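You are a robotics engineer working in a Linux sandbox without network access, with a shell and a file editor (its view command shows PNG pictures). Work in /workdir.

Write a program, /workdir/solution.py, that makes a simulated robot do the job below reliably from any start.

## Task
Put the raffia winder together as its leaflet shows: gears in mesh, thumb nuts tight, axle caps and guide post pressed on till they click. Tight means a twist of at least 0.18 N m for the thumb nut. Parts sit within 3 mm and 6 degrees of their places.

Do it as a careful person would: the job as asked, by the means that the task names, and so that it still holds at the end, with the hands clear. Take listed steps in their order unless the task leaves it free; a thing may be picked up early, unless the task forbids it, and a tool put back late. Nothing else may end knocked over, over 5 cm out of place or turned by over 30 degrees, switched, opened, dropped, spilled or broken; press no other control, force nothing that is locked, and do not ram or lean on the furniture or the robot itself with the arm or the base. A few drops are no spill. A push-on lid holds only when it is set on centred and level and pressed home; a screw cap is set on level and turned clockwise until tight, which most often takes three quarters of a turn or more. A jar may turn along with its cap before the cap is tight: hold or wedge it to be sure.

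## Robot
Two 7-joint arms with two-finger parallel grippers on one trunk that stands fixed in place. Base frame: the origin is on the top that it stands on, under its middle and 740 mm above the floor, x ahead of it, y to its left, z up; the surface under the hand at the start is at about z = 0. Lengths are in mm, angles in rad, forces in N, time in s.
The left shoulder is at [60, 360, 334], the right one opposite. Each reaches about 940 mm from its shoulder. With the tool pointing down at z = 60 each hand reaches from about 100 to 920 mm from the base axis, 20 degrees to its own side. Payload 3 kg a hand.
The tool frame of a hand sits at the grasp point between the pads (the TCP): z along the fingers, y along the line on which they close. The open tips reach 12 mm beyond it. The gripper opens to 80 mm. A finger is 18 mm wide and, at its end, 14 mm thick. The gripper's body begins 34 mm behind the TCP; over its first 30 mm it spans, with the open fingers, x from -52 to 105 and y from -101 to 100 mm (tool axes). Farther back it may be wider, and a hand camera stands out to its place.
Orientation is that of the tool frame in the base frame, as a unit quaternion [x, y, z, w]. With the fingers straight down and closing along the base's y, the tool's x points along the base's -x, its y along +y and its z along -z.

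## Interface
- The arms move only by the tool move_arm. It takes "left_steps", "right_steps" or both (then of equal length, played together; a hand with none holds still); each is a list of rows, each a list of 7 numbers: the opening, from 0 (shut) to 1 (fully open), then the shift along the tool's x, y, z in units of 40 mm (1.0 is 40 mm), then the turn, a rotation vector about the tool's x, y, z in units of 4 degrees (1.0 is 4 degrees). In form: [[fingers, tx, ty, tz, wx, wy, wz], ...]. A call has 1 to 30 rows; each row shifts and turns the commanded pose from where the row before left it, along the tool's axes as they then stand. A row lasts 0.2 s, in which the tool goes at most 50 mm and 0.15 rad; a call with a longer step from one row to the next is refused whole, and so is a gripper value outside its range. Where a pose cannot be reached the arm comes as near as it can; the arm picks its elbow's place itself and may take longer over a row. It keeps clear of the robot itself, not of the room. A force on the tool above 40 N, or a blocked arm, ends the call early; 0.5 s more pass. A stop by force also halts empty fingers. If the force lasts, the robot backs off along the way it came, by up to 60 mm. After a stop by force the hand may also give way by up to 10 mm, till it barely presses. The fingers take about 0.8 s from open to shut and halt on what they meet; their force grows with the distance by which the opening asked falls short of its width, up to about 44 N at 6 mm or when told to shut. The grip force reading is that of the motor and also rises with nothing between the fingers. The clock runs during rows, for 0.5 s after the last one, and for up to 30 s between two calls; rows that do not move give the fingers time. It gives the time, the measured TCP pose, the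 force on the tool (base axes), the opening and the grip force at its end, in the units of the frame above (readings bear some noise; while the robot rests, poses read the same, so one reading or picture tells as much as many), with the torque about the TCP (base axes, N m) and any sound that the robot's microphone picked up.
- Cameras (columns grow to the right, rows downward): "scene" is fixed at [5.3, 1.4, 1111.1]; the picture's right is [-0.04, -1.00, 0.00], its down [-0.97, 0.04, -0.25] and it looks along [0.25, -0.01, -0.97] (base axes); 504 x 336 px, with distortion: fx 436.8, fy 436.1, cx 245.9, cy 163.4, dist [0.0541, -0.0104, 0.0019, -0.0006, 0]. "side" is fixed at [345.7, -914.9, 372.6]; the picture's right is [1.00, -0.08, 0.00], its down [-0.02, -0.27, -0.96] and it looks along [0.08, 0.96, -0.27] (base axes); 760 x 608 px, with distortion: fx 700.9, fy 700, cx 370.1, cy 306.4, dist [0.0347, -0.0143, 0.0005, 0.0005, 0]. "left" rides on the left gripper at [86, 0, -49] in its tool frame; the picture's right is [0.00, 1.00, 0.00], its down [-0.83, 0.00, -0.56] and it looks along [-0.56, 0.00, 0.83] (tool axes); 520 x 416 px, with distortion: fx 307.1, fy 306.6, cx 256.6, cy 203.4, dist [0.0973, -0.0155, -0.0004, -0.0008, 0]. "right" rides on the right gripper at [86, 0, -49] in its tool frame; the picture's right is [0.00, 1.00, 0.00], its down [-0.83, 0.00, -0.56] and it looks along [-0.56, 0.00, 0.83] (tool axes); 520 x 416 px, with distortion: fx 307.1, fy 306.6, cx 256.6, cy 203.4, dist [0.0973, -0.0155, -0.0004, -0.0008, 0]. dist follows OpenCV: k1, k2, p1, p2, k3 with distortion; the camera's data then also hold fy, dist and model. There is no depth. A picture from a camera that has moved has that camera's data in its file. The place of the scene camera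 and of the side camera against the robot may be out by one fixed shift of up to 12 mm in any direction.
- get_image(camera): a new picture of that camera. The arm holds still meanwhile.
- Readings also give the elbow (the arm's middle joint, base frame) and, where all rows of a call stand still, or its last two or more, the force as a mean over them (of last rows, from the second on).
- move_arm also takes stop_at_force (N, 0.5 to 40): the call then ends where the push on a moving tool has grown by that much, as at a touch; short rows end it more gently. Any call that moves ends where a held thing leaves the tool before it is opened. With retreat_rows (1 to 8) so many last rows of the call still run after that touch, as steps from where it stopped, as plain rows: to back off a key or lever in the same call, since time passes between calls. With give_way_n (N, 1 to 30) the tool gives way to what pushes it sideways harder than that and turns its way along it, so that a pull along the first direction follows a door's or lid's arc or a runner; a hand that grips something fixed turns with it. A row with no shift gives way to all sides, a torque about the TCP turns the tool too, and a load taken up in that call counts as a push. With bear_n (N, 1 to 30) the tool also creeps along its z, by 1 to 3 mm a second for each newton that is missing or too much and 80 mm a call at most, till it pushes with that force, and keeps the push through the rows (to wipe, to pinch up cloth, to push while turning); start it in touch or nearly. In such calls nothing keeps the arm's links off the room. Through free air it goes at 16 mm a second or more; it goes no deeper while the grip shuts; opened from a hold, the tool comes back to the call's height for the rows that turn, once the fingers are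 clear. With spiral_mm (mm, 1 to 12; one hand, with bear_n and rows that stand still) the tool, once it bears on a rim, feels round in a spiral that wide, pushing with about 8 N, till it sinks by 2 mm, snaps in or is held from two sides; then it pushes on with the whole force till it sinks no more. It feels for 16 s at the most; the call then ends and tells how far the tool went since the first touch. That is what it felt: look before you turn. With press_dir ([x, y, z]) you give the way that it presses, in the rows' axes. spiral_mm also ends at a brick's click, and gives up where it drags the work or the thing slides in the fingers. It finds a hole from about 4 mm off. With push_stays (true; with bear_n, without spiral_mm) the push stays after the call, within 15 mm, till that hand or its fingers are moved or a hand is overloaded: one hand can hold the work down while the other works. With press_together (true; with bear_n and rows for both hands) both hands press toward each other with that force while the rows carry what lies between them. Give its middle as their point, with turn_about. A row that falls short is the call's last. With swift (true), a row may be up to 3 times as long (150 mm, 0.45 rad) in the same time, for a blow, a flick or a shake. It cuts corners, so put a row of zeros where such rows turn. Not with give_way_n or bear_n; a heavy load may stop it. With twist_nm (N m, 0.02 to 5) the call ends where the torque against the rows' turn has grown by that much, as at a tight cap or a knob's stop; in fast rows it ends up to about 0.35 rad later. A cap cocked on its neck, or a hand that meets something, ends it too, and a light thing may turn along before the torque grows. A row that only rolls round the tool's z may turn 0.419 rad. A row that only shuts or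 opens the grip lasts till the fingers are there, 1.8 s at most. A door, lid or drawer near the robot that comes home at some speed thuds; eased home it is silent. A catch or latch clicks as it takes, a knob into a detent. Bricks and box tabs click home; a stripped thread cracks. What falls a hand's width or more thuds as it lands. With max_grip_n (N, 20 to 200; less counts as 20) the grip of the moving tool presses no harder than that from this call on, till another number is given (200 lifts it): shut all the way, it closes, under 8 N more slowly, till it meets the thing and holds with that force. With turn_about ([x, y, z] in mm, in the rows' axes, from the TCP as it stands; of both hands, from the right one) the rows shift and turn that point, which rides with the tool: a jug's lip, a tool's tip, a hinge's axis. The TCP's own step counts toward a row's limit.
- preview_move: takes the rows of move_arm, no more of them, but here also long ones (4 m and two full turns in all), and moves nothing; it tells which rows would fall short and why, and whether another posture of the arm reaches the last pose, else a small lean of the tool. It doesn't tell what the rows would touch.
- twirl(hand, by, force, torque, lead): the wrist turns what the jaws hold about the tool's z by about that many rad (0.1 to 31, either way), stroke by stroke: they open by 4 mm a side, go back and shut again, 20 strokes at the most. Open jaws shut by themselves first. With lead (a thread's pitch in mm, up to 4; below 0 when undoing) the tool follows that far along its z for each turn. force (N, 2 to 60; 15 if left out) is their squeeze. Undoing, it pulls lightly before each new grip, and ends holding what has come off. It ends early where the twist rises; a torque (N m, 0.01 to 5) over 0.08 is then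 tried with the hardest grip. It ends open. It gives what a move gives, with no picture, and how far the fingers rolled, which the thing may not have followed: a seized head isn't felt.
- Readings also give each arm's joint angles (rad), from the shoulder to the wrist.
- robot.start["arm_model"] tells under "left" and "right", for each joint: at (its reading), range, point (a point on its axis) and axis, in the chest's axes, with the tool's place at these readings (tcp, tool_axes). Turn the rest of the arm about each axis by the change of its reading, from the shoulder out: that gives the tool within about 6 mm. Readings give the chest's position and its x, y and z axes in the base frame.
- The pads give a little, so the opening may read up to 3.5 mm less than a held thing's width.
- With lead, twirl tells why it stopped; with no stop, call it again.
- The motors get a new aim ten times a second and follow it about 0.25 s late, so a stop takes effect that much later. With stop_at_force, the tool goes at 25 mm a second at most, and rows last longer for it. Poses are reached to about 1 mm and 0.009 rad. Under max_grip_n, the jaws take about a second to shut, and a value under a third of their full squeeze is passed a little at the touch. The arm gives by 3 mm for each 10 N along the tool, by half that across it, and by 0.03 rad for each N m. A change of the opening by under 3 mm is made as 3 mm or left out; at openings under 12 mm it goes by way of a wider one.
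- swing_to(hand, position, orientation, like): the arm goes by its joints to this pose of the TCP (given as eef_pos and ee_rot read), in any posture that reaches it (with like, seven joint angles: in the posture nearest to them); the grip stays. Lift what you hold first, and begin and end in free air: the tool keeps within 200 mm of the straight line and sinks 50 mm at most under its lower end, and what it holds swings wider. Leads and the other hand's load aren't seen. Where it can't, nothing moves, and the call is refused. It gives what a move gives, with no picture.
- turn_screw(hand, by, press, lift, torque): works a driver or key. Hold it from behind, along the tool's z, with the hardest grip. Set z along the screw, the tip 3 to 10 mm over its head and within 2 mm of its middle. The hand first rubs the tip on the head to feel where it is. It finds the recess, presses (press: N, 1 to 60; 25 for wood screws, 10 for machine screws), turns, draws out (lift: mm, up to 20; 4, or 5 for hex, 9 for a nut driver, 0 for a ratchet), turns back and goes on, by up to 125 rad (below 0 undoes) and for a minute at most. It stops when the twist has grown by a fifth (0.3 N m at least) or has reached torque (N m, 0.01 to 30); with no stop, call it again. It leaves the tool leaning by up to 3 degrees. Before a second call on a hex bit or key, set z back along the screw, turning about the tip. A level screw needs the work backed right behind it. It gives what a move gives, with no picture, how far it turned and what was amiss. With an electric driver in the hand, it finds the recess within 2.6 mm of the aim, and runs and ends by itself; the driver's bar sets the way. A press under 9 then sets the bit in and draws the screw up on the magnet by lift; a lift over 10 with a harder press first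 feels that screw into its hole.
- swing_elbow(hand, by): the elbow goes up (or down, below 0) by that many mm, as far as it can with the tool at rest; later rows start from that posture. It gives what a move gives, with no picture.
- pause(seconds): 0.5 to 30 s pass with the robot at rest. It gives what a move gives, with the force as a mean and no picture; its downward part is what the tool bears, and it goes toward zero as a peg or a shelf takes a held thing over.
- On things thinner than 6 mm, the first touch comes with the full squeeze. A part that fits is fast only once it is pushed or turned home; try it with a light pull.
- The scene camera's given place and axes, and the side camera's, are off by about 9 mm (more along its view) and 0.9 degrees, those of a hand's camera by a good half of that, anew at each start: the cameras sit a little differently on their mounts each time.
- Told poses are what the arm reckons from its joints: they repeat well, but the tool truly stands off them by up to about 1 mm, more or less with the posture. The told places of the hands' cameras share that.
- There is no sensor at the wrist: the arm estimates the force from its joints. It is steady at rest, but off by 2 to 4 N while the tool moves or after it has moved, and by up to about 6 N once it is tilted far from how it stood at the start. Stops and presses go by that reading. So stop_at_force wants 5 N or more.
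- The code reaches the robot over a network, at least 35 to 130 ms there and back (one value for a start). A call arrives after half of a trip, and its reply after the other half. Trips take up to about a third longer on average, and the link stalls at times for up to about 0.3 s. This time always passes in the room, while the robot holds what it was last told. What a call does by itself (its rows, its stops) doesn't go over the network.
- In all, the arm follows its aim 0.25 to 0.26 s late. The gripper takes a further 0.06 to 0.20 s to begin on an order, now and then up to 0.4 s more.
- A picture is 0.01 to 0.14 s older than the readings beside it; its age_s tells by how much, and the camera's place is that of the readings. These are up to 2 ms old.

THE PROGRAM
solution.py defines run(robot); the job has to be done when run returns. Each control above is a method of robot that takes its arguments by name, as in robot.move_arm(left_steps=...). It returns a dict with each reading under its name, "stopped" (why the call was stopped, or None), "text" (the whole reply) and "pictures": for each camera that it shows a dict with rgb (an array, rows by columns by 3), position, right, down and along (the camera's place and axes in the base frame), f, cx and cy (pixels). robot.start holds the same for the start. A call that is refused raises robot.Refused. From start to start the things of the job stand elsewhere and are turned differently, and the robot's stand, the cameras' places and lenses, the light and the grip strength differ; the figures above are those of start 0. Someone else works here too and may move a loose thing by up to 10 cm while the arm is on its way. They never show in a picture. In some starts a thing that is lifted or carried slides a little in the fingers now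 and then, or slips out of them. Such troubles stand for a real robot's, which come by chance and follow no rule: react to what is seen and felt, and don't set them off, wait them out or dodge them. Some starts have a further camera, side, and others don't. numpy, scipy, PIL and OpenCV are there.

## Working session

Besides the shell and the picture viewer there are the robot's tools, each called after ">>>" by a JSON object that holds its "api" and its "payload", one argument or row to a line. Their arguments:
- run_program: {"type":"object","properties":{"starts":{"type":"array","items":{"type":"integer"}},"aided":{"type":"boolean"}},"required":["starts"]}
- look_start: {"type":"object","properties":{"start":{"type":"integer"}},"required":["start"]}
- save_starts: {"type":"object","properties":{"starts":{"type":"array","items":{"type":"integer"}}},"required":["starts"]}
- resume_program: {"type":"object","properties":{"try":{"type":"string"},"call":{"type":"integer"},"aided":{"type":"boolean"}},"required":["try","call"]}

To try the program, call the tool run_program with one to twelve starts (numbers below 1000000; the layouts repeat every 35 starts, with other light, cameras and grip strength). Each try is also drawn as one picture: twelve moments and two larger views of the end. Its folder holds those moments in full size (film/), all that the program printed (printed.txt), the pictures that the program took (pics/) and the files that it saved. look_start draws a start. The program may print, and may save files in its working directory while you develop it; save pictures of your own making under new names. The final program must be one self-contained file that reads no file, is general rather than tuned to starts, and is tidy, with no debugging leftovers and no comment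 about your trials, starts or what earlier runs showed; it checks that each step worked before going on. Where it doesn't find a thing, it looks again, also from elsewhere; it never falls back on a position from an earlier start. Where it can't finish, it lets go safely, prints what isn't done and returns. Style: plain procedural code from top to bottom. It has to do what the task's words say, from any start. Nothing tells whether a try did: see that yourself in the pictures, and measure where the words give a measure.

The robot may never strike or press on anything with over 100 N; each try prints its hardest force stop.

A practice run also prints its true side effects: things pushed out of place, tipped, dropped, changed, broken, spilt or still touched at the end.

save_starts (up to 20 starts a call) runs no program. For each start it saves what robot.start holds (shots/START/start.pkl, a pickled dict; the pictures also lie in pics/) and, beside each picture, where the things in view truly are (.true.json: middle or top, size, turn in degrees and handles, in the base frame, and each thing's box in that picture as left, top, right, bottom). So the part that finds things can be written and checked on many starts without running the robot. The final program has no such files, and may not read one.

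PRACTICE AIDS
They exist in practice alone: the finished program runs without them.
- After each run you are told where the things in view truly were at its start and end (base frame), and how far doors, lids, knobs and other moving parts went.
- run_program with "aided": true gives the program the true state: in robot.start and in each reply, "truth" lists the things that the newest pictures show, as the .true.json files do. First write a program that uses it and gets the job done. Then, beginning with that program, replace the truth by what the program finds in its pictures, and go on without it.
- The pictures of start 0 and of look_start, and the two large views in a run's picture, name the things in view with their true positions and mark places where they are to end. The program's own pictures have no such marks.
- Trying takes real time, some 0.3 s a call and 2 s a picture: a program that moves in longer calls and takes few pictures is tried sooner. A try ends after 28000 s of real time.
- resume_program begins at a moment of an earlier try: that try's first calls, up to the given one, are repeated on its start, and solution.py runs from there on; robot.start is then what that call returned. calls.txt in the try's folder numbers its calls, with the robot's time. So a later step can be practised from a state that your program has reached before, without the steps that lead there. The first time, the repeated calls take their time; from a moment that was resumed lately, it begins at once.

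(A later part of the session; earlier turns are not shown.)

```bash
cd /workdir; cat src/d_motion.py src/e_map.py
```

```text
# ------------------------------------------------------------------------------- room for the arm

def other_hand(hand):
    return HANDS[1 - HANDS.index(hand)]


def tool_axes(yaw, tilt=0, roll=0):
    """The fingers point down; a positive tilt lifts the camera, and a roll lifts one finger."""
    return turn(z=yaw) @ turn(x=roll) @ turn(y=tilt) * [-1, 1, -1]


def to_polar(hand, tool):
    """Bearing and distance from the shoulder, height, and the tool's yaw from that bearing, tilt and roll."""
    out = tool[0] - SHOULDER[hand]
    bearing = heading_of(out)
    yaw, roll, tilt = Rotation.from_matrix(tool[1] * [-1, 1, -1]).as_euler('ZXY', degrees=True)
    middle = WRIST_MIDDLE * SIDE[hand]
    return np.array([bearing, np.hypot(*out[:2]), tool[0][2], wrap(yaw - bearing - middle) + middle, tilt, roll])


def from_polar(hand, polar):
    bearing, distance, height, yaw, tilt, roll = polar
    return SHOULDER[hand] * [1, 1, 0] + turn(z=bearing) @ [distance, 0, height], tool_axes(bearing + yaw, tilt, roll)


def forearm(hand, tool):
    """Points from the wrist to the raised elbow, and the wrist's distance from the shoulder."""
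    flange = placed(tool, [0, 0, -207])
    wrist = flange + 88 * tool[1] @ unit(local((flange, tool[1]), SHOULDER[hand]) * [1, 1, 0])
    span, along = np.linalg.norm(wrist - SHOULDER[hand]), unit(wrist - SHOULDER[hand])
    foot = (327 ** 2 - 393 ** 2 + span ** 2) / (2 * span)
    elbow = SHOULDER[hand] + foot * along + np.sqrt(max(327 ** 2 - foot ** 2, 0)) * unit(UP - along * along[2])
    return np.vstack([flange, wrist + np.outer([0, 0.2, 0.4, 0.7, 1], elbow - wrist)]), span


def exertion(hand, tool):
    """How much a pose takes of the arm's reach outward and inward, and of the forearm's turn; 1 is all."""
    points, span = forearm(hand, tool)
    arm = turn(z=heading_of(points[1] - SHOULDER[hand]))
    (out, _, up), (ahead, aside, down) = (points[1] - points[-1]) @ arm, tool[1][:, 2] @ arm
    bend = np.arctan2(-down, ahead) - np.arctan2(-up, out) - 0.1
    return np.array([span / SPANS[1], SPANS[0] / span, np.arctan2(abs(aside), np.sin(min(bend, 1.5))) / 1.15])


def strain(hand, tool):
    """How awkward a pose is for the arm; infinite where it is out of reach."""
    yaw = to_polar(hand, tool)[3]
    hand_line = placed(tool, [[0, 0, 0], [0, 0, -207]])
    crowding = 235 / np.linalg.norm((hand_line - SHOULDER[other_hand(hand)])[:, :2], axis=1).min()
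    hunch = 224 / np.linalg.norm((placed(tool, [0, 0, -125]) - SHOULDER[hand])[:2])
    limits = np.array([abs(yaw - WRIST_MIDDLE * SIDE[hand]) / WRIST_RANGE, crowding, hunch, *exertion(hand, tool)])
    return (yaw / 250) ** 2 + limits ** [8, 8, 40, 8, 16, 2] @ [1, 1, 4, 2, 3, 2] if limits.max() < 1 else np.inf


@functools.cache
def surface(kind):
    """Points spread over a thing, in its own frame."""
    if kind == 'wall':
        return mesh([0], range(-1000, 1001, 40), range(20, 701, 40))
    if kind == 'leaflet':
        front = np.outer(np.linspace(0, 306, 30), LEAFLET_SLOPE)
        profile = np.vstack([front, line(front[-1], [215, 0, 0], 10)[0]])
        return (profile[:, None] + mesh([0], np.linspace(-209, 209, 31), [2])).reshape(-1, 3)
    points = []
    for x, y, bottom, top, radius in solids(kind):
        step = max(8, radius / 2.5)
        points += [ring(x, y, z, radius, int(8 + radius / 2))[0] for z in np.arange(top, bottom, -1.5 * step)]
        points += [ring(x, y, top, r, int(4 + r / 2))[0] for r in np.arange(radius - step, 0, -step)]
    points += [ring(*mark, 8)[0] for mark in SHAPES[kind].get('rings', [])]
    points += [[[0, y, top]] for y, (_, top) in PINS.items() if kind == 'base']
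    for _, top, half_x, half_y in SHAPES[kind].get('blocks', []):
        points.append(mesh(*[np.linspace(-half, half, int(2 + half / 5)) for half in (half_x, half_y)], [top]))
    return np.vstack(points)


def cloud_of(things):
    """The points of all the things, and the number of the thing that each belongs to."""
    clouds = [placed(thing['pose'], surface(thing['kind'])) for thing in things]
    return np.vstack(clouds), np.repeat(np.arange(len(clouds)), [len(cloud) for cloud in clouds])


def box_gaps(points, boxes):
    """How far each point lies from the nearest of the boxes."""
    x, y, z = points.T[..., None]
    beyond = np.array([np.maximum(boxes[:, 0] - x, x - boxes[:, 1]), np.maximum(boxes[:, 2] - y, y - boxes[:, 3]),
                       np.maximum(z - boxes[:, 4], -200 - z)])
    return np.sqrt((np.maximum(beyond, 0) ** 2).sum(0).min(1))


def hand_boxes(opening):
    """The room that the hand takes up at an opening, or while it goes from one opening to another."""
    fingers = FINGER_BOXES + np.array([0, 0, np.min(opening), np.max(opening), 0]) / 2
    return np.vstack([BODY_BOXES, fingers, fingers[:, [0, 1, 3, 2, 4]] * [1, 1, -1, -1, 1]])


def lowest_corner(tool, boxes):
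    return placed(tool, np.stack([boxes[:, [i, j, 4]] for i in (0, 1) for j in (2, 3)]))[..., 2].min()


def gaps(hand, tool, opening, cloud, below=1, load=None):
    """How far the arm and its load stay from each thing, and last from the table.

    Whatever lies more than `below` under the fingertips and the load doesn't count.
    """
    (points, owners), boxes = cloud, hand_boxes(opening)
    carried = load and compose(tool, load['grip'])
    bottom = bottom_of(load['kind'], carried) if load else np.inf
    lowest = min(lowest_corner(tool, boxes), bottom)
    near = (points[:, 2] > lowest - below) & (np.abs(points - placed(tool, [0, 0, -90])).max(1) < 190)
    found = box_gaps(local(tool, points[near]), boxes)
    if load:
        under = np.maximum(bottom - points[near, 2], 0)
        found = np.minimum(found, np.hypot(beside(load['kind'], carried, points[near]), under))
    result = np.full(owners[-1] + 2, 99.0)
    np.minimum.at(result, owners[near], found)
    high = (points[:, 2] > 110) & (np.abs(points[:, :2] - SHOULDER[hand][:2]).max(1) > 80)
    np.minimum.at(result, owners[high], cdist(points[high], forearm(hand, tool)[0]).min(1) - 68)
    result[-1] = lowest_corner(tool, BODY_BOXES)
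    return result


def pose_cost(hand, tool, opening, cloud):
    """How awkward and how cramped a pose is; infinite where it won't do."""
    cost = strain(hand, tool)
    if cost == np.inf:
        return cost
    room = gaps(hand, tool, opening, cloud)
    return cost + (30 / room ** 2).sum() if room.min() > 0.5 else np.inf


def leg_between(hand, first, last):
    """Closely spaced poses on an arc round the shoulder."""
    bearing, outward, rise, yaw, tilt, roll = last - first
    length = np.linalg.norm([np.radians(bearing) * max(first[1], last[1]), outward, rise])
    count = int(np.ceil(max(length / 23, np.linalg.norm([bearing + yaw, tilt, roll]) / 4) - 0.02))
    return [from_polar(hand, first + (last - first) * (i + 1) / count) for i in range(count)]


def route(hand, start, goal, lean, height, near):
    """The legs of a way up to a height, across, perhaps nearer to the shoulder, and down.

    The way up and down leans with the tool and toward the shoulder by the two shares of lean.
    On the nearest way across, which passes the mast, the tool hangs straight.
    """
    ends = []
    for end in (start, goal):
        way = (1 - lean[0]) * UP - lean[0] * end[1][:, 2] + lean[1] * unit((SHOULDER[hand] - end[0]) * [1, 1, 0])
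        ends.append(to_polar(hand, shifted(end, way * (height - end[0][2]) / way[2])))
    detour = [np.array([end[0], near, height, *end[3:] * (near > 300)]) for end in ends if near]
    corners = [to_polar(hand, start), ends[0], *detour, ends[1], to_polar(hand, goal)]
    return [leg_between(hand, a, b) for a, b in zip(corners, corners[1:])]


def routes(hand, start, goal, opening, cloud, load):
    """Clear ways from one pose to another: the lowest one for each lean, with ever less room round them."""
    hanging = start[0][2] - bottom_of(load['kind'], compose(start, load['grip'])) if load else 0
    floor = 65 + max(TIPS + 5, hanging)
    heights = sorted({max(height, floor, start[0][2], goal[0][2]) for height in (0, 130, 170, 210, 260, 320, 400)})
    for margin, lean in itertools.product((15, 4, 2), ((0, 0), (0.7, 0), (0, 0.5), (0, -0.5))):
        for height, near in itertools.product(heights, (None, 430, 340, 260)):
            legs = route(hand, start, goal, lean, height, near)
            checks = [(pose, margin if 0 < i < len(legs) - 1 else 2) for i, leg in enumerate(legs) for pose in leg]
            if all((exertion(hand, pose) < [1.01, 1.03, 1.1]).all() for pose, _ in checks) and all(
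                    gaps(hand, pose, opening, cloud, room, load).min() > room for pose, room in checks):
                yield [pose for leg in legs for pose in leg[::-2][::-1] + leg[-1:]] + [goal]
                break


# ----------------------------------------------------------------------------------------- moving

def call(control, **arguments):
    """Calls one of the robot's controls and keeps the readings."""
    reply = getattr(state['robot'], control)(**arguments)
    state['reading'] = {**state['reading'], **reply}
    state['clicked'] |= any(sound in str(reply.get('heard')) for sound in ('snap', 'click'))
    return reply


def tool_pose(hand):
    reading = state['reading']
    return np.array(reading[hand + '_eef_pos'], float), Rotation.from_quat(reading[hand + '_ee_rot']).as_matrix()


def grip_width(hand):
    return state['reading'][hand + '_grip_width']


def all_things(*without):
    return [thing for thing in state['fixed'] + state['fitted'] + state['loose']
            if not any(thing is other for other in without)]


def rows_along(hand, poses, step):
    """The rows that lead from the tool's pose through the poses, at most `step` long each."""
    rows, start = [], tool_pose(hand)
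    for end in poses:
        shift, spin = end[0] - start[0], turn_vector(start[1].T @ end[1])
        count = int(max(np.linalg.norm(shift), np.linalg.norm(spin) / 0.175) / step) + 1
        for i in range(count):
            axes = start[1] @ turn(*spin * i / count)
            rows.append([state['opening'][hand] / 80, *(shift @ axes / count / 40), *(spin / count / 4)])
        start = end
    return np.array(rows).tolist()


def move(hand, poses, step=48, rest=0, **options):
    """Moves the tool through the poses and rests for some rows; gives the last reply."""
    rows = rows_along(hand, poses, step) + [[state['opening'][hand] / 80, 0, 0, 0, 0, 0, 0]] * rest
    for first in range(0, len(rows), 30):
        reply = call('move_arm', **{hand + '_steps': rows[first:first + 30]}, **options)
        if reply['stopped']:
            break
    load = state['load'][hand]
    if load and (grip_width(hand) < load['width'] / 2 or 'left the tool' in str(reply['stopped'])):
        state['load'][hand] = None
        note_fall(load['kind'], tool_pose(hand)[0])
        print(f'The {load["kind"]} has slipped from the fingers.')
        raise Slip(f'the {load["kind"]} has fallen')
    return reply


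def note_fall(kind, place):
    """Notes that a part lies near a place in an unknown attitude, and is to be looked for next."""
    state['last seen'][kind] = place * [1, 1, 0]
    state['fallen'].add(kind)
    state['to find'].add(kind)


def set_opening(hand, opening, **options):
    state['opening'][hand] = opening
    move(hand, [], rest=1, **options)


def travel(hand, goal, opening=None):
    """Takes the tool to a pose in free air by a clear way, or after a touch by a higher one; tells if it got there."""
    openings = grip_width(hand), grip_width(hand) if opening is None else opening
    ways = routes(hand, tool_pose(hand), goal, openings, cloud_of(all_things()), state['load'][hand])
    for poses in itertools.islice(ways, 6):
        outline_rows = rows_along(hand, poses[::-1 - len(poses) // 26][::-1], 1000)
        if 'every row is in reach' in call('preview_move', **{hand + '_steps': outline_rows})['text']:
            state['opening'][hand] = state['opening'][hand] if opening is None else opening
            state['parked'][hand] = False
            if move(hand, poses, rest=1)['stopped']:
                state['touches'] += 1
                if state['touches'] > 2:
                    raise Trouble(f'the {hand} arm keeps being stopped on its way')
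                move(hand, [shifted(tool_pose(hand), 60 * UP)], step=5, stop_at_force=15)
                return travel(hand, goal, opening)
            if np.linalg.norm(forearm(hand, goal)[0][-1] - state['reading'][hand + '_elbow']) > 90:
                call('swing_elbow', hand=hand, by=300)
            return np.linalg.norm(tool_pose(hand)[0] - goal[0]) < 5
    return False


def settle(hand, goal):
    """Takes out what is left between the tool's pose and the goal."""
    for _ in range(2):
        position, axes = tool_pose(hand)
        if np.linalg.norm((goal[0] - position)[:2]) > 0.8 or np.linalg.norm(turn_vector(axes.T @ goal[1])) > 0.4:
            move(hand, [goal], step=15, rest=1)


def park(hand, busy=None):
    """Takes an arm well clear of the work and of the place where the other one is to be busy."""
    def clear(tool):
        return busy is None or np.linalg.norm((tool[0] - busy)[:2]) > 270

    if state['parked'][hand] and clear(tool_pose(hand)):
        return
    goals = [from_polar(hand, [SIDE[hand] * bearing, distance, height, 0, 0, 0])
             for bearing in (55, 35, 15, -5, -25, -135) for distance, height in ((400, 330), (340, 420), (270, 330))]
    for goal in sorted(goals, key=clear, reverse=True):
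        if gaps(hand, goal, 80, cloud_of(all_things())).min() > 45 and travel(hand, goal):
            state['parked'][hand] = True
            return
    raise Trouble(f'the {hand} arm finds no way out')


def look(hand):
    """A new view from a hand's camera."""
    view = make_view(call('get_image', camera=hand)['pictures'][hand], opening=grip_width(hand))
    view.update(hand=hand, tool=compose(view['told'], inverse(state['mount'][hand])))
    return corrected(view, state['fix'][hand])


def viewpoint(target, distance, yaw, tilt=0):
    """The tool pose from which the hand's camera has the target in the middle of its picture."""
    axes = tool_axes(yaw, tilt)
    return target - axes @ (CAMERA_PLACE + distance * CAMERA_LOOK), axes


def look_from(hand, poses):
    """A view from the first of the poses that the hand gets to, or None."""
    cloud = cloud_of(all_things())
    for pose in poses:
        if strain(hand, pose) < np.inf and gaps(hand, pose, 80, cloud, 15).min() > 15:
            park(other_hand(hand), pose[0])
            if travel(hand, pose):
                if state['opening'][hand] < 80:
                    set_opening(hand, 80)
                return look(hand)
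    return None


# ------------------------------------------------------------------------ keeping track of things

def loose(kind):
    """The loose parts of a kind that are known, the surest first and no more than there can be."""
    fitted = sum(part['kind'] == kind for part in state['fitted'])
    parts = sorted((part for part in state['loose'] if part['kind'] == kind), key=lambda part: -part['score'])
    return parts[:LOOSE.get(kind, 1) - fitted]


def missing(kind):
    held = [load for load in state['load'].values() if load]
    return LOOSE.get(kind, 1) - len(loose(kind)) - sum(part['kind'] == kind for part in state['fitted'] + held)


def forget(part):
    for name in ('loose', 'fitted'):
        state[name] = [other for other in state[name] if other is not part]
    state['last seen'][part['kind']] = part['pose'][0] * [1, 1, 0]


def dismiss(part):
    """Takes a doubtful part that cannot be gripped for something else; tells whether it was doubtful."""
    doubtful = part['kind'] in LOOSE and part['score'] < SURE + 0.1
    if doubtful:
        forget(part)
        state['fixed'].append(part)
    return doubtful


def on_free_table(place, margin=0):
    """Whether a place lies so far inside the kit's part of the table, and clear of the base, guard and holders."""
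    slabs = [thing for thing in all_things() if thing['kind'] in SLABS]
    return (np.abs(local(state['kit']['right'], place)[:2]) + margin < TABLE).all() and all(
        beside(thing['kind'], thing['pose'], place) > 2 for thing in slabs)


def can_lie(kind, pose):
    return bottom_of(kind, pose) > 3 or on_free_table(middle_of(kind, pose))


def take_in(view):
    """Brings the list of loose parts up to date with a view."""
    eye = view['camera'][0]
    for part in [part for part in state['loose'] if part['kind'] in LOOSE]:
        others = all_things(part)
        if edges_in(view, part['kind'], part['pose'], others)[2] > 0.8:
            pose, score = examine(view, part['kind'], part['pose'], others)
            nearer = np.linalg.norm(eye - pose[0]) < max(230, np.linalg.norm(part['eye'] - pose[0]))
            still_there = part['score'] > SURE and np.linalg.norm(pose[0] - part['pose'][0]) < 2
            if nearer and score * (still_there or can_lie(part['kind'], pose)) < DOUBTFUL - 0.15 * still_there:
                forget(part)
            elif nearer or score > part['score']:
                part.update(pose=pose, score=max(score, part['score'] * still_there), eye=eye)
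    parts = [part for part in state['loose'] if part['kind'] in LOOSE]
    for thing in sightings(view, [kind for kind in LOOSE if loose(kind) or missing(kind)], all_things(*parts)):
        if can_lie(thing['kind'], thing['pose']) and not any(
                part['kind'] == thing['kind'] and explained(thing, part) for part in parts):
            parts.append(thing)
    state['loose'] = [part for part in state['loose'] if part['kind'] not in LOOSE] + without_rivals(parts)
    state['loose'] = [part for part in state['loose']
                      if part['score'] > SURE + 0.1 or any(part is other for other in loose(part['kind']))]


def view_of(target, distance, side=0, tilts=(28, 42, 12, 55)):
    """A view of a place on the table, by whichever hand gets there, if possible turned to a side by that angle."""
    for hand in sorted(HANDS, key=lambda hand: np.linalg.norm(target - SHOULDER[hand])):
        bearing = to_polar(hand, upright(target))[0]
        yaws = sorted((0, -40, 40, -80, 80), key=lambda yaw: abs(yaw - side))
        view = look_from(hand, [viewpoint(target, distance, bearing + yaw, tilt) for yaw in yaws for tilt in tilts])
        if view:
            return view
    return None


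def search_long(kind):
    """Looks from three sides at once for the guard or the post, round where it was last seen."""
    best, find = (None, DOUBTFUL), find_post if kind == 'post' else find_guard
    for place in state['last seen'][kind] + mesh([0, -130], [0, -150, 150], [0]) @ state['kit']['right'][1].T:
        views = [view_of(place, 300)] + [view_of(place, 260, side, (0, 12, 28)) for side in (-80, 80)]
        views = [view for view in views if view]
        if len(views) > 1:
            best = max(best, find(views, place, all_things()), key=lambda found: found[1])
        if best[1] > SURE - 0.05:
            break
    if best[0]:
        state['loose'].append(dict(kind=kind, pose=best[0], score=1))


def search_for(kinds):
    """Looks closely at doubtful parts, round where missing ones were last seen, and then all over the table."""
    def doubtful():
        return [part for kind in kinds for part in loose(kind) if part['score'] < SURE]

    if kinds[0] in HOMES:
        search_long(kinds[0])
        return
    last = [state['last seen'][kind] for kind in kinds if kind in state['last seen']]
    grid = np.vstack([mesh([-260, -30], [-420, -210, 0, 210, 420], [0]), mesh([190], [-400, 400], [0])])
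    grid = sorted(placed(state['kit']['right'], grid), key=lambda at: np.linalg.norm(at - last[0]) if last else at[1])
    looks = [(place, 240, side) for place in last for side in (0, -70, 70)]
    looks += [(place, distance, side) for distance, side in ((300, 0), (240, 70), (240, -70)) for place in grid]
    while True:
        part = next((part for part in doubtful() if part.get('looks', 0) < 2), None)
        if part:
            view = view_of(part['pose'][0], 190, 70 * part.get('looks', 0))
            part['looks'] = part.get('looks', 0) + 1
        elif looks and (doubtful() or any(missing(kind) for kind in kinds)):
            view = view_of(*looks.pop(0))
        else:
            return
        if view:
            take_in(view)


def set_kit(kit, leaflet):
    state['kit'] = dict.fromkeys(HANDS, kit)
    state['fixed'] = fixtures(kit, leaflet)
    state['loose'] = [dict(kind=kind, pose=compose(kit, upright(place)), score=1) for kind, place in HOMES.items()]


def survey():
    """Finds the base and the leaflet, calibrates the hand cameras and lists the loose parts."""
    kit, _ = find_base([make_view(state['robot'].start['pictures']['scene'])], [380, 0], 400, range(-88, 90, 4))
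    set_kit(kit, compose(kit, upright([150, 0, 0])))
    for hand in HANDS:
        if local(kit, tool_pose(hand)[0])[0] > WALL[0] - 110:
            move(hand, [shifted(tool_pose(hand), -80 * kit[1][:, 0])])
    views = [view for view in (view_of(place, 390) for place in placed(kit, ROUND_THE_BASE)) if view]
    kit, match = find_base(views, kit[0], 60, yaw_of(kit[1]) + np.arange(-6, 7))
    if match < 0.4:
        raise Trouble('the base is not to be seen')
    set_kit(kit, find_leaflet(views, kit))
    kits = {}
    for hand in HANDS[::-1]:
        state['fix'][hand], kits[hand], close = calibrate_hand(hand, kit)
        views += close
    views = [corrected(view, state['fix'][view['hand']]) for view in views]
    set_kit(kits['right'], find_leaflet(views, kits['right']))
    state['kit'] = kits
    for view in views:
        take_in(view)
    search_for(list(LOOSE))


def calibrate_hand(hand, kit):
    """Looks at the base from several sides; gives the camera's fix, the kit's pose and the views."""
    views = []
    for yaw, along in ((-90, 0), (-45, -40), (0, -110), (0, 110), (45, 40), (90, 0)):
        poses = [viewpoint(placed(kit, [0, y, 30]), distance, yaw_of(kit[1]) + yaw, tilt)
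                 for y in (along, along + 70 * SIDE[hand], along - 70 * SIDE[hand])
                 for distance, tilt in ((235, 0), (260, 12))]
        views.append(look_from(hand, poses))
    views = [view for view in views if view]
    fix, kit, match = calibrate(views, kit) if len(views) >= 3 else (None, None, 0)
    if match < 0.4:
        raise Trouble(f'the {hand} camera does not make out the base')
    return fix, kit, views
```

```bash
cd /workdir; cat src/f_parts.py
```

```text
# ------------------------------------------------------------------------------- handling one part

def feasible(options):
    """The options whose cost, which comes first in each, is finite, the cheapest first."""
    return sorted((option for option in options if option[0] < np.inf), key=lambda option: option[0])


def standing(part):
    return lean_of(part['kind'], part['pose']) < 10 or part['kind'] == 'guard'


def holds_of(part, lengthwise=False):
    """The widths at which a part can be gripped, and where the fingertips go.

    A fallen one is held across its body, or else by its two ends.
    """
    kind, pose = part['kind'], part['pose']
    if standing(part):
        return [(SHAPES[kind]['hold'][0], pose[0] + SHAPES[kind]['hold'][1] * UP)]
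    _, _, bottom, top, radius = solids(kind)[0]
    places = POST_HOLDS if kind == 'post' else [((bottom + top) / 2, radius)]
    if lengthwise:
        places = [(height_of(kind) / 2, height_of(kind) / 2 + abs(lean_of(kind, pose) - 90) / 10)]
    holds, lowest = [], max(bottom_of(kind, pose), 0) + 1.7
    for along, half in places:
        middle = placed(pose, [0, 0, along])
        holds.append((2 * half, middle - UP * min(8, middle[2] - lowest)))
    return holds


def hold_at(part, tool):
    holds = holds_of(part, abs(tool[1][:, 1] @ part['pose'][1][:, 2]) > 0.7)
    return min(holds, key=lambda hold: np.linalg.norm((hold[1] - tool[0])[:2]))


def load_of(part, tool):
    """A part as the fingers hold it from this pose: its grip, how far they shift it, and how wide they open."""
    position, axes = compose(inverse(tool), part['pose'])
    width, tips = hold_at(part, tool)
    shift = local(tool, tips)[1]
    return dict(kind=part['kind'], grip=(position - [0, shift, 0], axes), width=width, shift=abs(shift),
                opening=min(width + 12 + 2 * abs(shift), 80), standing=standing(part))


def guard_grips(pose):
    """Tool poses across the guard, with costs. Near the leaflet they are off its middle and rolled away."""
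    pose = shifted(pose, UP * max(0, -pose[0][2]))
    lifting = mesh((5, 2.5, 0, -1), (0, 4), (0, 4, 8), range(-42, 43, 7), (90, -90))
    sliding = mesh([-0.5], (4, 8), [14], (-100, -42, -28, 28, 42, 100), (90, -90))
    for depth, roll, off, along, yaw in np.vstack([lifting, sliding]):
        sunk = depth + (22 + off / 2) * np.sin(np.radians(roll))
        tool = compose(pose, ([-off, along, TIPS - sunk], turn(y=-roll) @ tool_axes(yaw)))
        if lowest_corner(tool, hand_boxes(min(56 + 2 * off, 80))) > 0.5:
            firmness = abs(along) / 50 if off > ONLY_SLID else (along / 40) ** 2 + (5 - depth) ** 2 / 6
            yield tool, firmness + roll / 4 + off / 8


def grips_of(part, tilts):
    """Tool poses from which a part can be gripped, with costs. A fallen one needs scope for tilting the tool."""
    kind, pose = part['kind'], part['pose']
    if kind == 'guard':
        yield from guard_grips(pose)
        return
    axis, stances = pose[1][:, 2], [(tilt, 0) for tilt in tilts] + [(0, -4), (0, 4), (tilts[-1], 4)]
    yaws = range(0, 360, 15) if abs(axis[2]) > 0.98 else heading_of(axis) + np.array([0, 180])
    holds = list(itertools.product(holds_of(part), yaws))
    if abs(axis[2]) < 0.4 and kind not in ('post', 'wheel'):
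        holds += itertools.product(holds_of(part, lengthwise=True), yaws + 90)
    for ((_, tips), yaw), (tilt, off) in itertools.product(holds, stances):
        axes, middle = tool_axes(yaw, tilt), np.array([off - 5 * np.sin(np.radians(tilt)), 0, 8])
        lowest = min(axes[2] @ ([x, 0, TIPS] - middle) for x in (-9, 9))
        left = min(lean_of(kind, (tips, tool_axes(0, end) @ axes.T @ pose[1])) for end in (-28, 55))
        cost = (tilt / 22) ** 2 if standing(part) else (left - max(lean_of(kind, pose) - 85, 0)) / 5
        yield (tips - lowest * UP - axes @ middle, axes), cost + abs(off) / 4


def backed_off(tool, distance=60):
    return shifted(tool, distance * unit(UP - tool[1][:, 2]))


def tool_at(seat, grip, lowest=0):
    """The tool's pose for a part on its seat, or above that if the tool may go no lower."""
    tool = compose(seat, inverse(grip))
    return shifted(tool, UP * max(0, lowest - tool[0][2]))


def hover(seat, grip, job):
    """The tool's pose for a part that hangs above its seat, clear of the pin."""
    return compose(shifted(seat, UP * (job['tip'] + 14 - seat[0][2])), inverse(grip))


def seat_options(hand, load, job, cloud, known):
    """The job's seats that a load reaches, with their costs, the cheapest first."""
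    options, opening = [], min(load['width'] + 8, 80)
    for seat in job['seats']:
        tool = tool_at(seat, load['grip'], job['lowest'])
        key = hand, *np.round(tool[0]), *np.round(tool[1].flat, 2)
        if key not in known:
            above = hover(seat, load['grip'], job)
            target, eye = local(state['kit'][hand], placed(above, [[0, 0, 0], CAMERA_PLACE]))
            known[key] = pose_cost(hand, tool, opening, cloud) + strain(hand, above) / 4
            known[key] += 2 * behind_shape('base', target[None], eye, 8)[0]
            known[key] += sum(pose_cost(hand, (tool[0], turn(z=swing) @ tool[1]), opening + 4, cloud) / 4
                              for swing in job.get('swing', ()))
        options.append((known[key], seat))
    return feasible(options)


def tried(means, pose):
    """Whether a hand's grip, or a push, has been tried before from about this pose."""
    return any(means == other and np.linalg.norm(pose[0] - before[0]) < 12
               and np.linalg.norm(turn_vector(before[1].T @ pose[1])) < 7 for other, before in state['no good'])


def grip_options(part, tilts, without=()):
    """The hands and tool poses that can take a part, with their costs, the cheapest first."""
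    cloud, options = cloud_of(all_things(*without)), []
    for (tool, cost), hand in itertools.product(grips_of(part, tilts), HANDS):
        if not tried(hand, tool) and strain(hand, backed_off(tool)) < np.inf:
            options.append((cost + pose_cost(hand, tool, load_of(part, tool)['opening'], cloud), hand, tool))
    return feasible(options)


def direct_plan(part, job, without=()):
    """The cost, hand and tool pose of the best grip that takes a part straight to its seat."""
    cloud, known, best = cloud_of(all_things(part, *without)), {}, (np.inf, None, None)
    tilts = job['tilts'] if standing(part) else ALL_TILTS
    for cost, hand, tool in grip_options(part, tilts, without) if standing(part) or part['kind'] == 'post' else ():
        cost += 0.4 * state['parked'][hand]
        if cost < best[0]:
            seats = seat_options(hand, load_of(part, tool), job, cloud, known)
            if seats and cost + seats[0][0] < best[0]:
                best = cost + seats[0][0], hand, tool
    return best


def look_closely(part, view, tool):
    """Measures a part anew from nearby; gives the tool pose that follows it, or None if it lies otherwise."""
    kind, before, tips = part['kind'], part['pose'], hold_at(part, tool)[1]
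    take_in(view)
    if kind not in LOOSE:
        others, free = all_things(part), kind in state['fallen'] and abs(bottom_of(kind, before)) > 0.3
        pose, _ = search_pose([view], kind, before, mesh(range(-4, 5), range(-4, 5), [0]), range(-2, 3), others)
        part['pose'], match = fit_pose([view], kind, pose, np.array([2, 2, 0.2 + free, free, free, 1]), others)
        if match < 0.2:
            forget(part)
            note_fall(kind, before[0])
    agreement = before[1][:, 2] @ part['pose'][1][:, 2]
    if all(other is not part for other in state['loose']) or (
            abs(agreement) if kind in EITHER_WAY_UP else agreement) < np.cos(np.radians(6)):
        return None
    if kind == 'guard':
        return compose(part['pose'], compose(inverse(before), tool))
    return shifted(tool, hold_at(part, tool)[1] - tips)


def note_miss(part, hand, tool):
    state['no good'].append((hand, tool))
    part['misses'] = part.get('misses', 0) + 1
    if part['misses'] >= 3:
        dismiss(part)


def pick_up(part, hand, planned):
    """Looks at a part from nearby, grips it and lifts it; tells whether it is in the hand.

    A part that the fingers have to shift far is only slid to where the next grip can be a firm one.
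    """
    load = load_of(part, planned)
    park(other_hand(hand), planned[0])
    if not travel(hand, backed_off(planned), load['opening']):
        state['no good'].append((hand, planned))
        return False
    tool = look_closely(part, look(hand), planned)
    if not tool or np.linalg.norm(tool[0] - planned[0]) > 3 and pose_cost(
            hand, tool, load['opening'], cloud_of(all_things())) == np.inf:
        return False
    touched = move(hand, [backed_off(tool, 40), tool], step=5, rest=1, stop_at_force=10)['stopped']
    if np.linalg.norm(tool_pose(hand)[0] - tool[0]) < (2.5 if touched else 5):
        set_opening(hand, 0, max_grip_n=20 if part['kind'] in SOFT or load['shift'] > ONLY_SLID else 200)
    if not -5 < grip_width(hand) - load['width'] < 2:
        note_miss(part, hand, tool)
    elif load['shift'] > ONLY_SLID:
        part['pose'] = shifted(part['pose'], (compose(tool, load['grip'])[0] - part['pose'][0]) * [1, 1, 0])
    else:
        forget(part)
        state['load'][hand] = load_of(part, tool_pose(hand))
    if not state['load'][hand]:
        set_opening(hand, min(load['opening'], load['width'] + 12))
        move(hand, [backed_off(tool)], step=20)
        return False
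    points, where = cloud_of(all_things())[0], (part['kind'], part['pose'])
    above = points[beside(*where, points) < 3, 2].max(initial=0) - bottom_of(*where)
    move(hand, [shifted(tool, UP * (above + 15)) if above > 30 else backed_off(tool)], step=20)
    return True


def check_grip(hand, view):
    """Looks how the held part sits, and whether it has slid or swung in the fingers; gives its outline's match."""
    load, tool = state['load'][hand], view['tool']
    kind, frame = load['kind'], turn(z=to_polar(hand, tool)[[0, 3]].sum())
    yaws = np.arange(-12, 12.1, 1.5) if 'teeth' in SHAPES[kind] else [0]
    along, spin = 3 if kind == 'guard' else 0.8, 3 * ('period' in SHAPES[kind])
    shifts = mesh(np.linspace(-along, along, 9), [0], [0]) @ frame.T
    pose, _ = search_pose([view], kind, compose(tool, load['grip']), shifts, yaws)
    kept = fit_pose([view], kind, pose, np.array([along, 0.1, 0.3, 0, 0.1, spin]), frame=frame)
    swings = [compose((np.array([0, 0, 6]), turn(y=swing)), shifted(compose(inverse(tool), pose), [0, 0, -6]))
              for swing in np.arange(-10, 10.1, 2)]
    shifts = mesh(range(-3, 4), [0], np.arange(-9, 1.1, 0.5)) @ frame.T
    slid = max((search_pose([view], kind, compose(tool, grip), shifts) for grip in swings), key=lambda found: found[1])
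    slid = fit_pose([view], kind, slid[0], np.array([1, 0.1, 1, 0.5, 2, spin]), frame=frame)
    pose, match = slid if load['standing'] and slid[1] > kept[1] + 0.12 else kept
    if match > 0.25:
        load['grip'] = compose(inverse(tool), pose)
    return match


def let_go(hand):
    """Opens the fingers; gives the part as it is left."""
    load = state['load'][hand]
    part = dict(kind=load['kind'], pose=compose(tool_pose(hand), load['grip']), score=1, eye=tool_pose(hand)[0])
    state['load'][hand] = None
    set_opening(hand, min(load['width'] + 8, 80))
    return part


def rise(hand, clear_of):
    """Lifts the fingers well above the given height."""
    tool = tool_pose(hand)
    move(hand, [shifted(tool, UP * max(45, clear_of + 30 - tool[0][2]))], step=20, rest=1)


def spot_job(load, spot, cloud):
    """The job of leaving a part on a place of the table, turned any way that leaves room round it.

    A fallen part is tilted toward upright with the tool, as far as the hand clears the table with a small drop.
    The post, which cannot stand, is laid flat.
    """
    kind, options = load['kind'], []
    for axes in [tool_axes(0, tilt) @ load['grip'][1] for tilt in END_TILTS]:
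        seat = resting(kind, spot, axes)
        drop = max(0, 3.5 - lowest_corner(tool_at(seat, load['grip']), hand_boxes(0)))
        lean = abs(lean_of(kind, seat) - 90 * (kind == 'post'))
        options.append((round(lean) + 60 * (lean > STEADY[kind]) + drop ** 2 / 8, axes, drop))
    _, axes, drop = (0, np.eye(3), 0) if load['standing'] else min(options, key=lambda option: option[0])
    seats = [shifted(resting(kind, spot, turn(z=yaw) @ axes), drop * UP) for yaw in range(0, 360, 15)]
    return dict(seats=[seat for seat in seats if beside(kind, seat, cloud[0]).min() > 20], spot=spot, lowest=0,
                tip=16 + seats[0][0][2])


def best_spots(part, hand, load, toward, cost_after):
    """The cost of leaving a part on the free place that best suits what is to come, and the best few such jobs."""
    cloud = cloud_of(all_things(part))
    spots = mesh(range(120, 561, 20), range(-500, 501, 20), [0])
    room = cdist(spots[:, :2], cloud[0][:, :2]).min(1) + 1
    cramped = (70 / room) ** 2 * (1 if load['standing'] else 4)
    detour = cdist(spots, [part['pose'][0], toward]).sum(1) / 250
    options = []
    for i in np.argsort(detour + cramped):
        if len(options) < 12 and room[i] > 40 and on_free_table(spots[i], 110) and all(
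                np.linalg.norm(spots[i] - job['spot']) > 55 for _, job in options):
            job = spot_job(load, spots[i], cloud)
            for cost, seat in seat_options(hand, load, job, cloud, {})[:1]:
                left = dict(part, pose=at_rest(part['kind'], seat))
                if standing(left) or part['kind'] == 'post':
                    cost += cost_after(left)
                else:
                    cost += 10 + min([30] + [option[0] for option in grip_options(left, ALL_TILTS, [part])])
                options.append((cost + detour[i] / 2 + cramped[i] / 2 * (not load['standing']), job))
    options.sort(key=lambda option: option[0])
    return options[0][0] if options else np.inf, [job for _, job in options[:4]]


def set_down(hand, jobs):
    """Leaves the held part on the first free place that it gets to, or else right below; tells which it was."""
    load, cloud = state['load'][hand], cloud_of(all_things())
    options = ((seat, job) for job in jobs for _, seat in seat_options(hand, load, job, cloud, {})[:2])
    seat = next((seat for seat, job in options if travel(hand, hover(seat, load['grip'], job))), None)
    if seat and load['standing']:
        check_grip(hand, look(hand))
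    tool = tool_pose(hand)
    lowest = tool_at(seat, load['grip'])[0][2] - 2 if seat else TIPS
    move(hand, [shifted(tool, UP * (lowest - tool[0][2]))], step=4, stop_at_force=7)
    part = let_go(hand)
    if seat and load['standing'] and lean_of(load['kind'], part['pose']) < 15:
        state['loose'].append(dict(part, pose=upright(part['pose'][0] * [1, 1, 0], yaw_of(part['pose'][1]))))
    else:
        note_fall(load['kind'], tool[0])
    rise(hand, part['pose'][0][2] + height_of(load['kind']))
    return bool(seat)


def aside_plan(part, toward, cost_after):
    """The cost, hand, tool pose and jobs of the best way to stand a part elsewhere on the table."""
    options, best = grip_options(part, ALL_TILTS), (np.inf, None, None, None)
    for hand in HANDS:
        for cost, _, tool in [option for option in options if option[1] == hand][:1 if standing(part) else 3]:
            if cost + 3 < best[0]:
                spot_cost, jobs = best_spots(part, hand, load_of(part, tool), toward, cost_after)
                best = min(best, (cost + spot_cost, hand, tool, jobs), key=lambda plan: plan[0])
    return best


def clear_away(part, place):
    """The plan that takes a part well away from a place."""
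    return aside_plan(part, part['pose'][0], lambda left: (90 / (beside(left['kind'], left['pose'], place) + 1)) ** 4)


def next_move(kind, job):
    """The part to pick up next for a job, the hand, its pose, and the jobs of setting it down on the way, if any.

    A part that lies on the work comes first. One that no grip takes straight to its seat goes by way of the
    table, and one that is hemmed in is freed. If none is to be seen, it may lie under the guard.
    The guard is rather pushed along its rests than taken from them by a poor plan.
    """
    parts = [part for part in loose(kind) if bottom_of(kind, part['pose']) > 8] or loose(kind)
    on_rests = any(np.linalg.norm(local(state['kit']['right'], part['pose'][0]) - GUARD_REST) < 6 for part in parts)
    plans = [(*direct_plan(part, job), None, part) for part in parts]
    plans.append((POOR_PLAN if kind == 'guard' and on_rests else np.inf, None, None, None, None))
    for part in parts:
        if min(plan[0] for plan in plans) > GOOD_PLAN:
            plan = aside_plan(part, job['seats'][0][0], lambda left: direct_plan(left, job, [part])[0])
            plans.append((*plan, part))
    for part, other in itertools.product(parts, state['loose']):
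        if min(plan[0] for plan in plans) > 2 * GOOD_PLAN and other is not part and other['kind'] != 'post' and \
                beside(other['kind'], other['pose'], part['pose'][0]) < 110:
            grips = [option[0] for option in grip_options(part, ALL_TILTS, [other])]
            grips += [1.5 * GOOD_PLAN] * bool(beside(kind, part['pose'], other['pose'][0]) < 35)
            if grips:
                cost, *plan = clear_away(other, part['pose'][0])
                plans.append((cost + min(grips) + (3 if standing(part) else 12), *plan, other))
    for guard in [guard for guard in loose('guard') if guard['pose'][0][2] > 8 and not parts]:
        state['last seen'][kind] = guard['pose'][0] * [1, 1, 0]
        plans.append((*clear_away(guard, guard['pose'][0]), guard))
    _, hand, tool, aside, part = min(plans, key=lambda plan: plan[0])
    return part if hand else None, hand, tool, aside


def blocked(part, points, shift):
    """Whether firm things are in the way of these points of a fallen part."""
    firm = cloud_of(state['fixed'] + state['fitted'])[0]
    firm = firm[np.abs(firm[:, 2] - bottom_of(part['kind'], part['pose']) - 14) < 12]
    room = [cdist((points + share * shift)[:, :2], firm[:, :2]).min() for share in np.linspace(0, 1, 40)]
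    return min(room) < min(holds_of(part)[0][0] / 2 - 4, room[0] - 2)


def pushes_of(part):
    """Where to push a part, which way and how far: off the leaflet, lengthwise to where it can be gripped, or round."""
    kind, pose, kit = part['kind'], part['pose'], state['kit']['right']
    middle, half, width = middle_of(kind, pose), half_length(kind, pose), holds_of(part)[0][0]
    own, (outward, along_base, _) = unit(half * [1, 1, 0]), kit[1].T
    too_far, parallel = local(kit, middle)[0] - GUARD_CLEAR, bool(abs(own @ along_base) > 0.96)
    for along in (0, 20, -20, 35, -35) if kind == 'guard' and parallel and too_far > 6 else ():
        yield middle + along * own + outward * width / 2 - UP * min(4, middle[2] - 2.5), -outward, too_far
    ways = [own] + [along_base * np.sign(own @ along_base)] * parallel
    for distance, sign, way in itertools.product(range(30, 271, 30), (1, -1), ways):
        shift = sign * (distance - 20) * way
        if not blocked(part, middle + np.outer([-1, 0, 1], half), shift) and grip_options(
                dict(part, pose=shifted(pose, shift)), ALL_TILTS, state['loose']):
            for aside in (0, 6, -6):
                yield middle - sign * half + aside * np.cross(UP, way), sign * way, distance
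    for distance, along, sign in itertools.product((30, 17), (0.9, -0.9, 0.5, -0.5), (1, -1)):
        way, point = sign * np.cross(UP, own), middle + along * half
        if not blocked(part, point[None], (distance - 11) * way):
            yield point - way * width / 2, way, distance


def shove(part):
    """Pushes the guard or a fallen part out of a narrow place with the shut fingers; tells whether they got at it."""
    cloud, stances = cloud_of(all_things(part)), mesh(range(0, 360, 90), (0, -7, -14, -22, 25, 45), (12, 4))
    for point, way, distance in pushes_of(part) if part['kind'] == 'guard' or not standing(part) else ():
        heading, options = heading_of(way), []
        if tried('push', upright(point, heading)):
            continue
        for hand, (yaw, tilt, gap) in itertools.product(HANDS, stances):
            axes = tool_axes(heading + yaw, tilt)
            tips = mesh((-9, 9), (-15, 15), [TIPS]) @ axes.T
            start = point - way * (gap + (tips @ way).max()) - UP * (1.2 + tips[:, 2].min()), axes
            poses = [shifted(start, along * way) for along in np.linspace(0, gap + distance, 12)]
            if pose_cost(hand, start, 0, cloud) < np.inf:
                options.append((sum(pose_cost(hand, tool, 0, cloud) for tool in poses) + abs(tilt) - gap, hand, poses))
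        for _, hand, poses in feasible(options)[:2]:
            park(other_hand(hand), point)
            if travel(hand, backed_off(poses[0]), 0):
                if not move(hand, poses[:1], step=5, rest=1, stop_at_force=10)['stopped']:
                    move(hand, poses[-1:], step=5, stop_at_force=12)
                state['no good'].append(('push', upright(point, heading)))
                forget(part)
                note_fall(part['kind'], part['pose'][0] + tool_pose(hand)[0] - poses[0][0])
                move(hand, [backed_off(tool_pose(hand))], step=20)
                return True
    return False


def fetch(kind, job):
    """Gets a part into a hand, in a grip that suits its seat; gives the hand."""
    searched, pushes = False, 0
    for _ in range(30):
        while state['to find']:
            searched = state['to find'] == {kind}
            search_for([state['to find'].pop()])
        if not searched and not any(part['score'] > SURE for part in loose(kind)):
            search_for([kind])
        part, hand, tool, aside = next_move(kind, job)
        searched = bool(part) and part['kind'] != kind
        if not part and not loose(kind) and kind not in state['elusive']:
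            state['elusive'].add(kind)
            note_fall(kind, state['last seen'].get(kind, job['seats'][0][0]))
        elif not part:
            pushes += 1
            if pushes > 6 or not any(shove(part) or dismiss(part) for part in loose(kind)):
                raise Trouble(f'the {kind} cannot be gripped' if loose(kind) else f'no {kind} is to be seen')
        elif pick_up(part, hand, tool):
            if not aside:
                return hand
            if not set_down(hand, aside):
                state['no good'].append((hand, tool))
            searched = False
    raise Trouble(f'the {kind} does not stay in the fingers')
```

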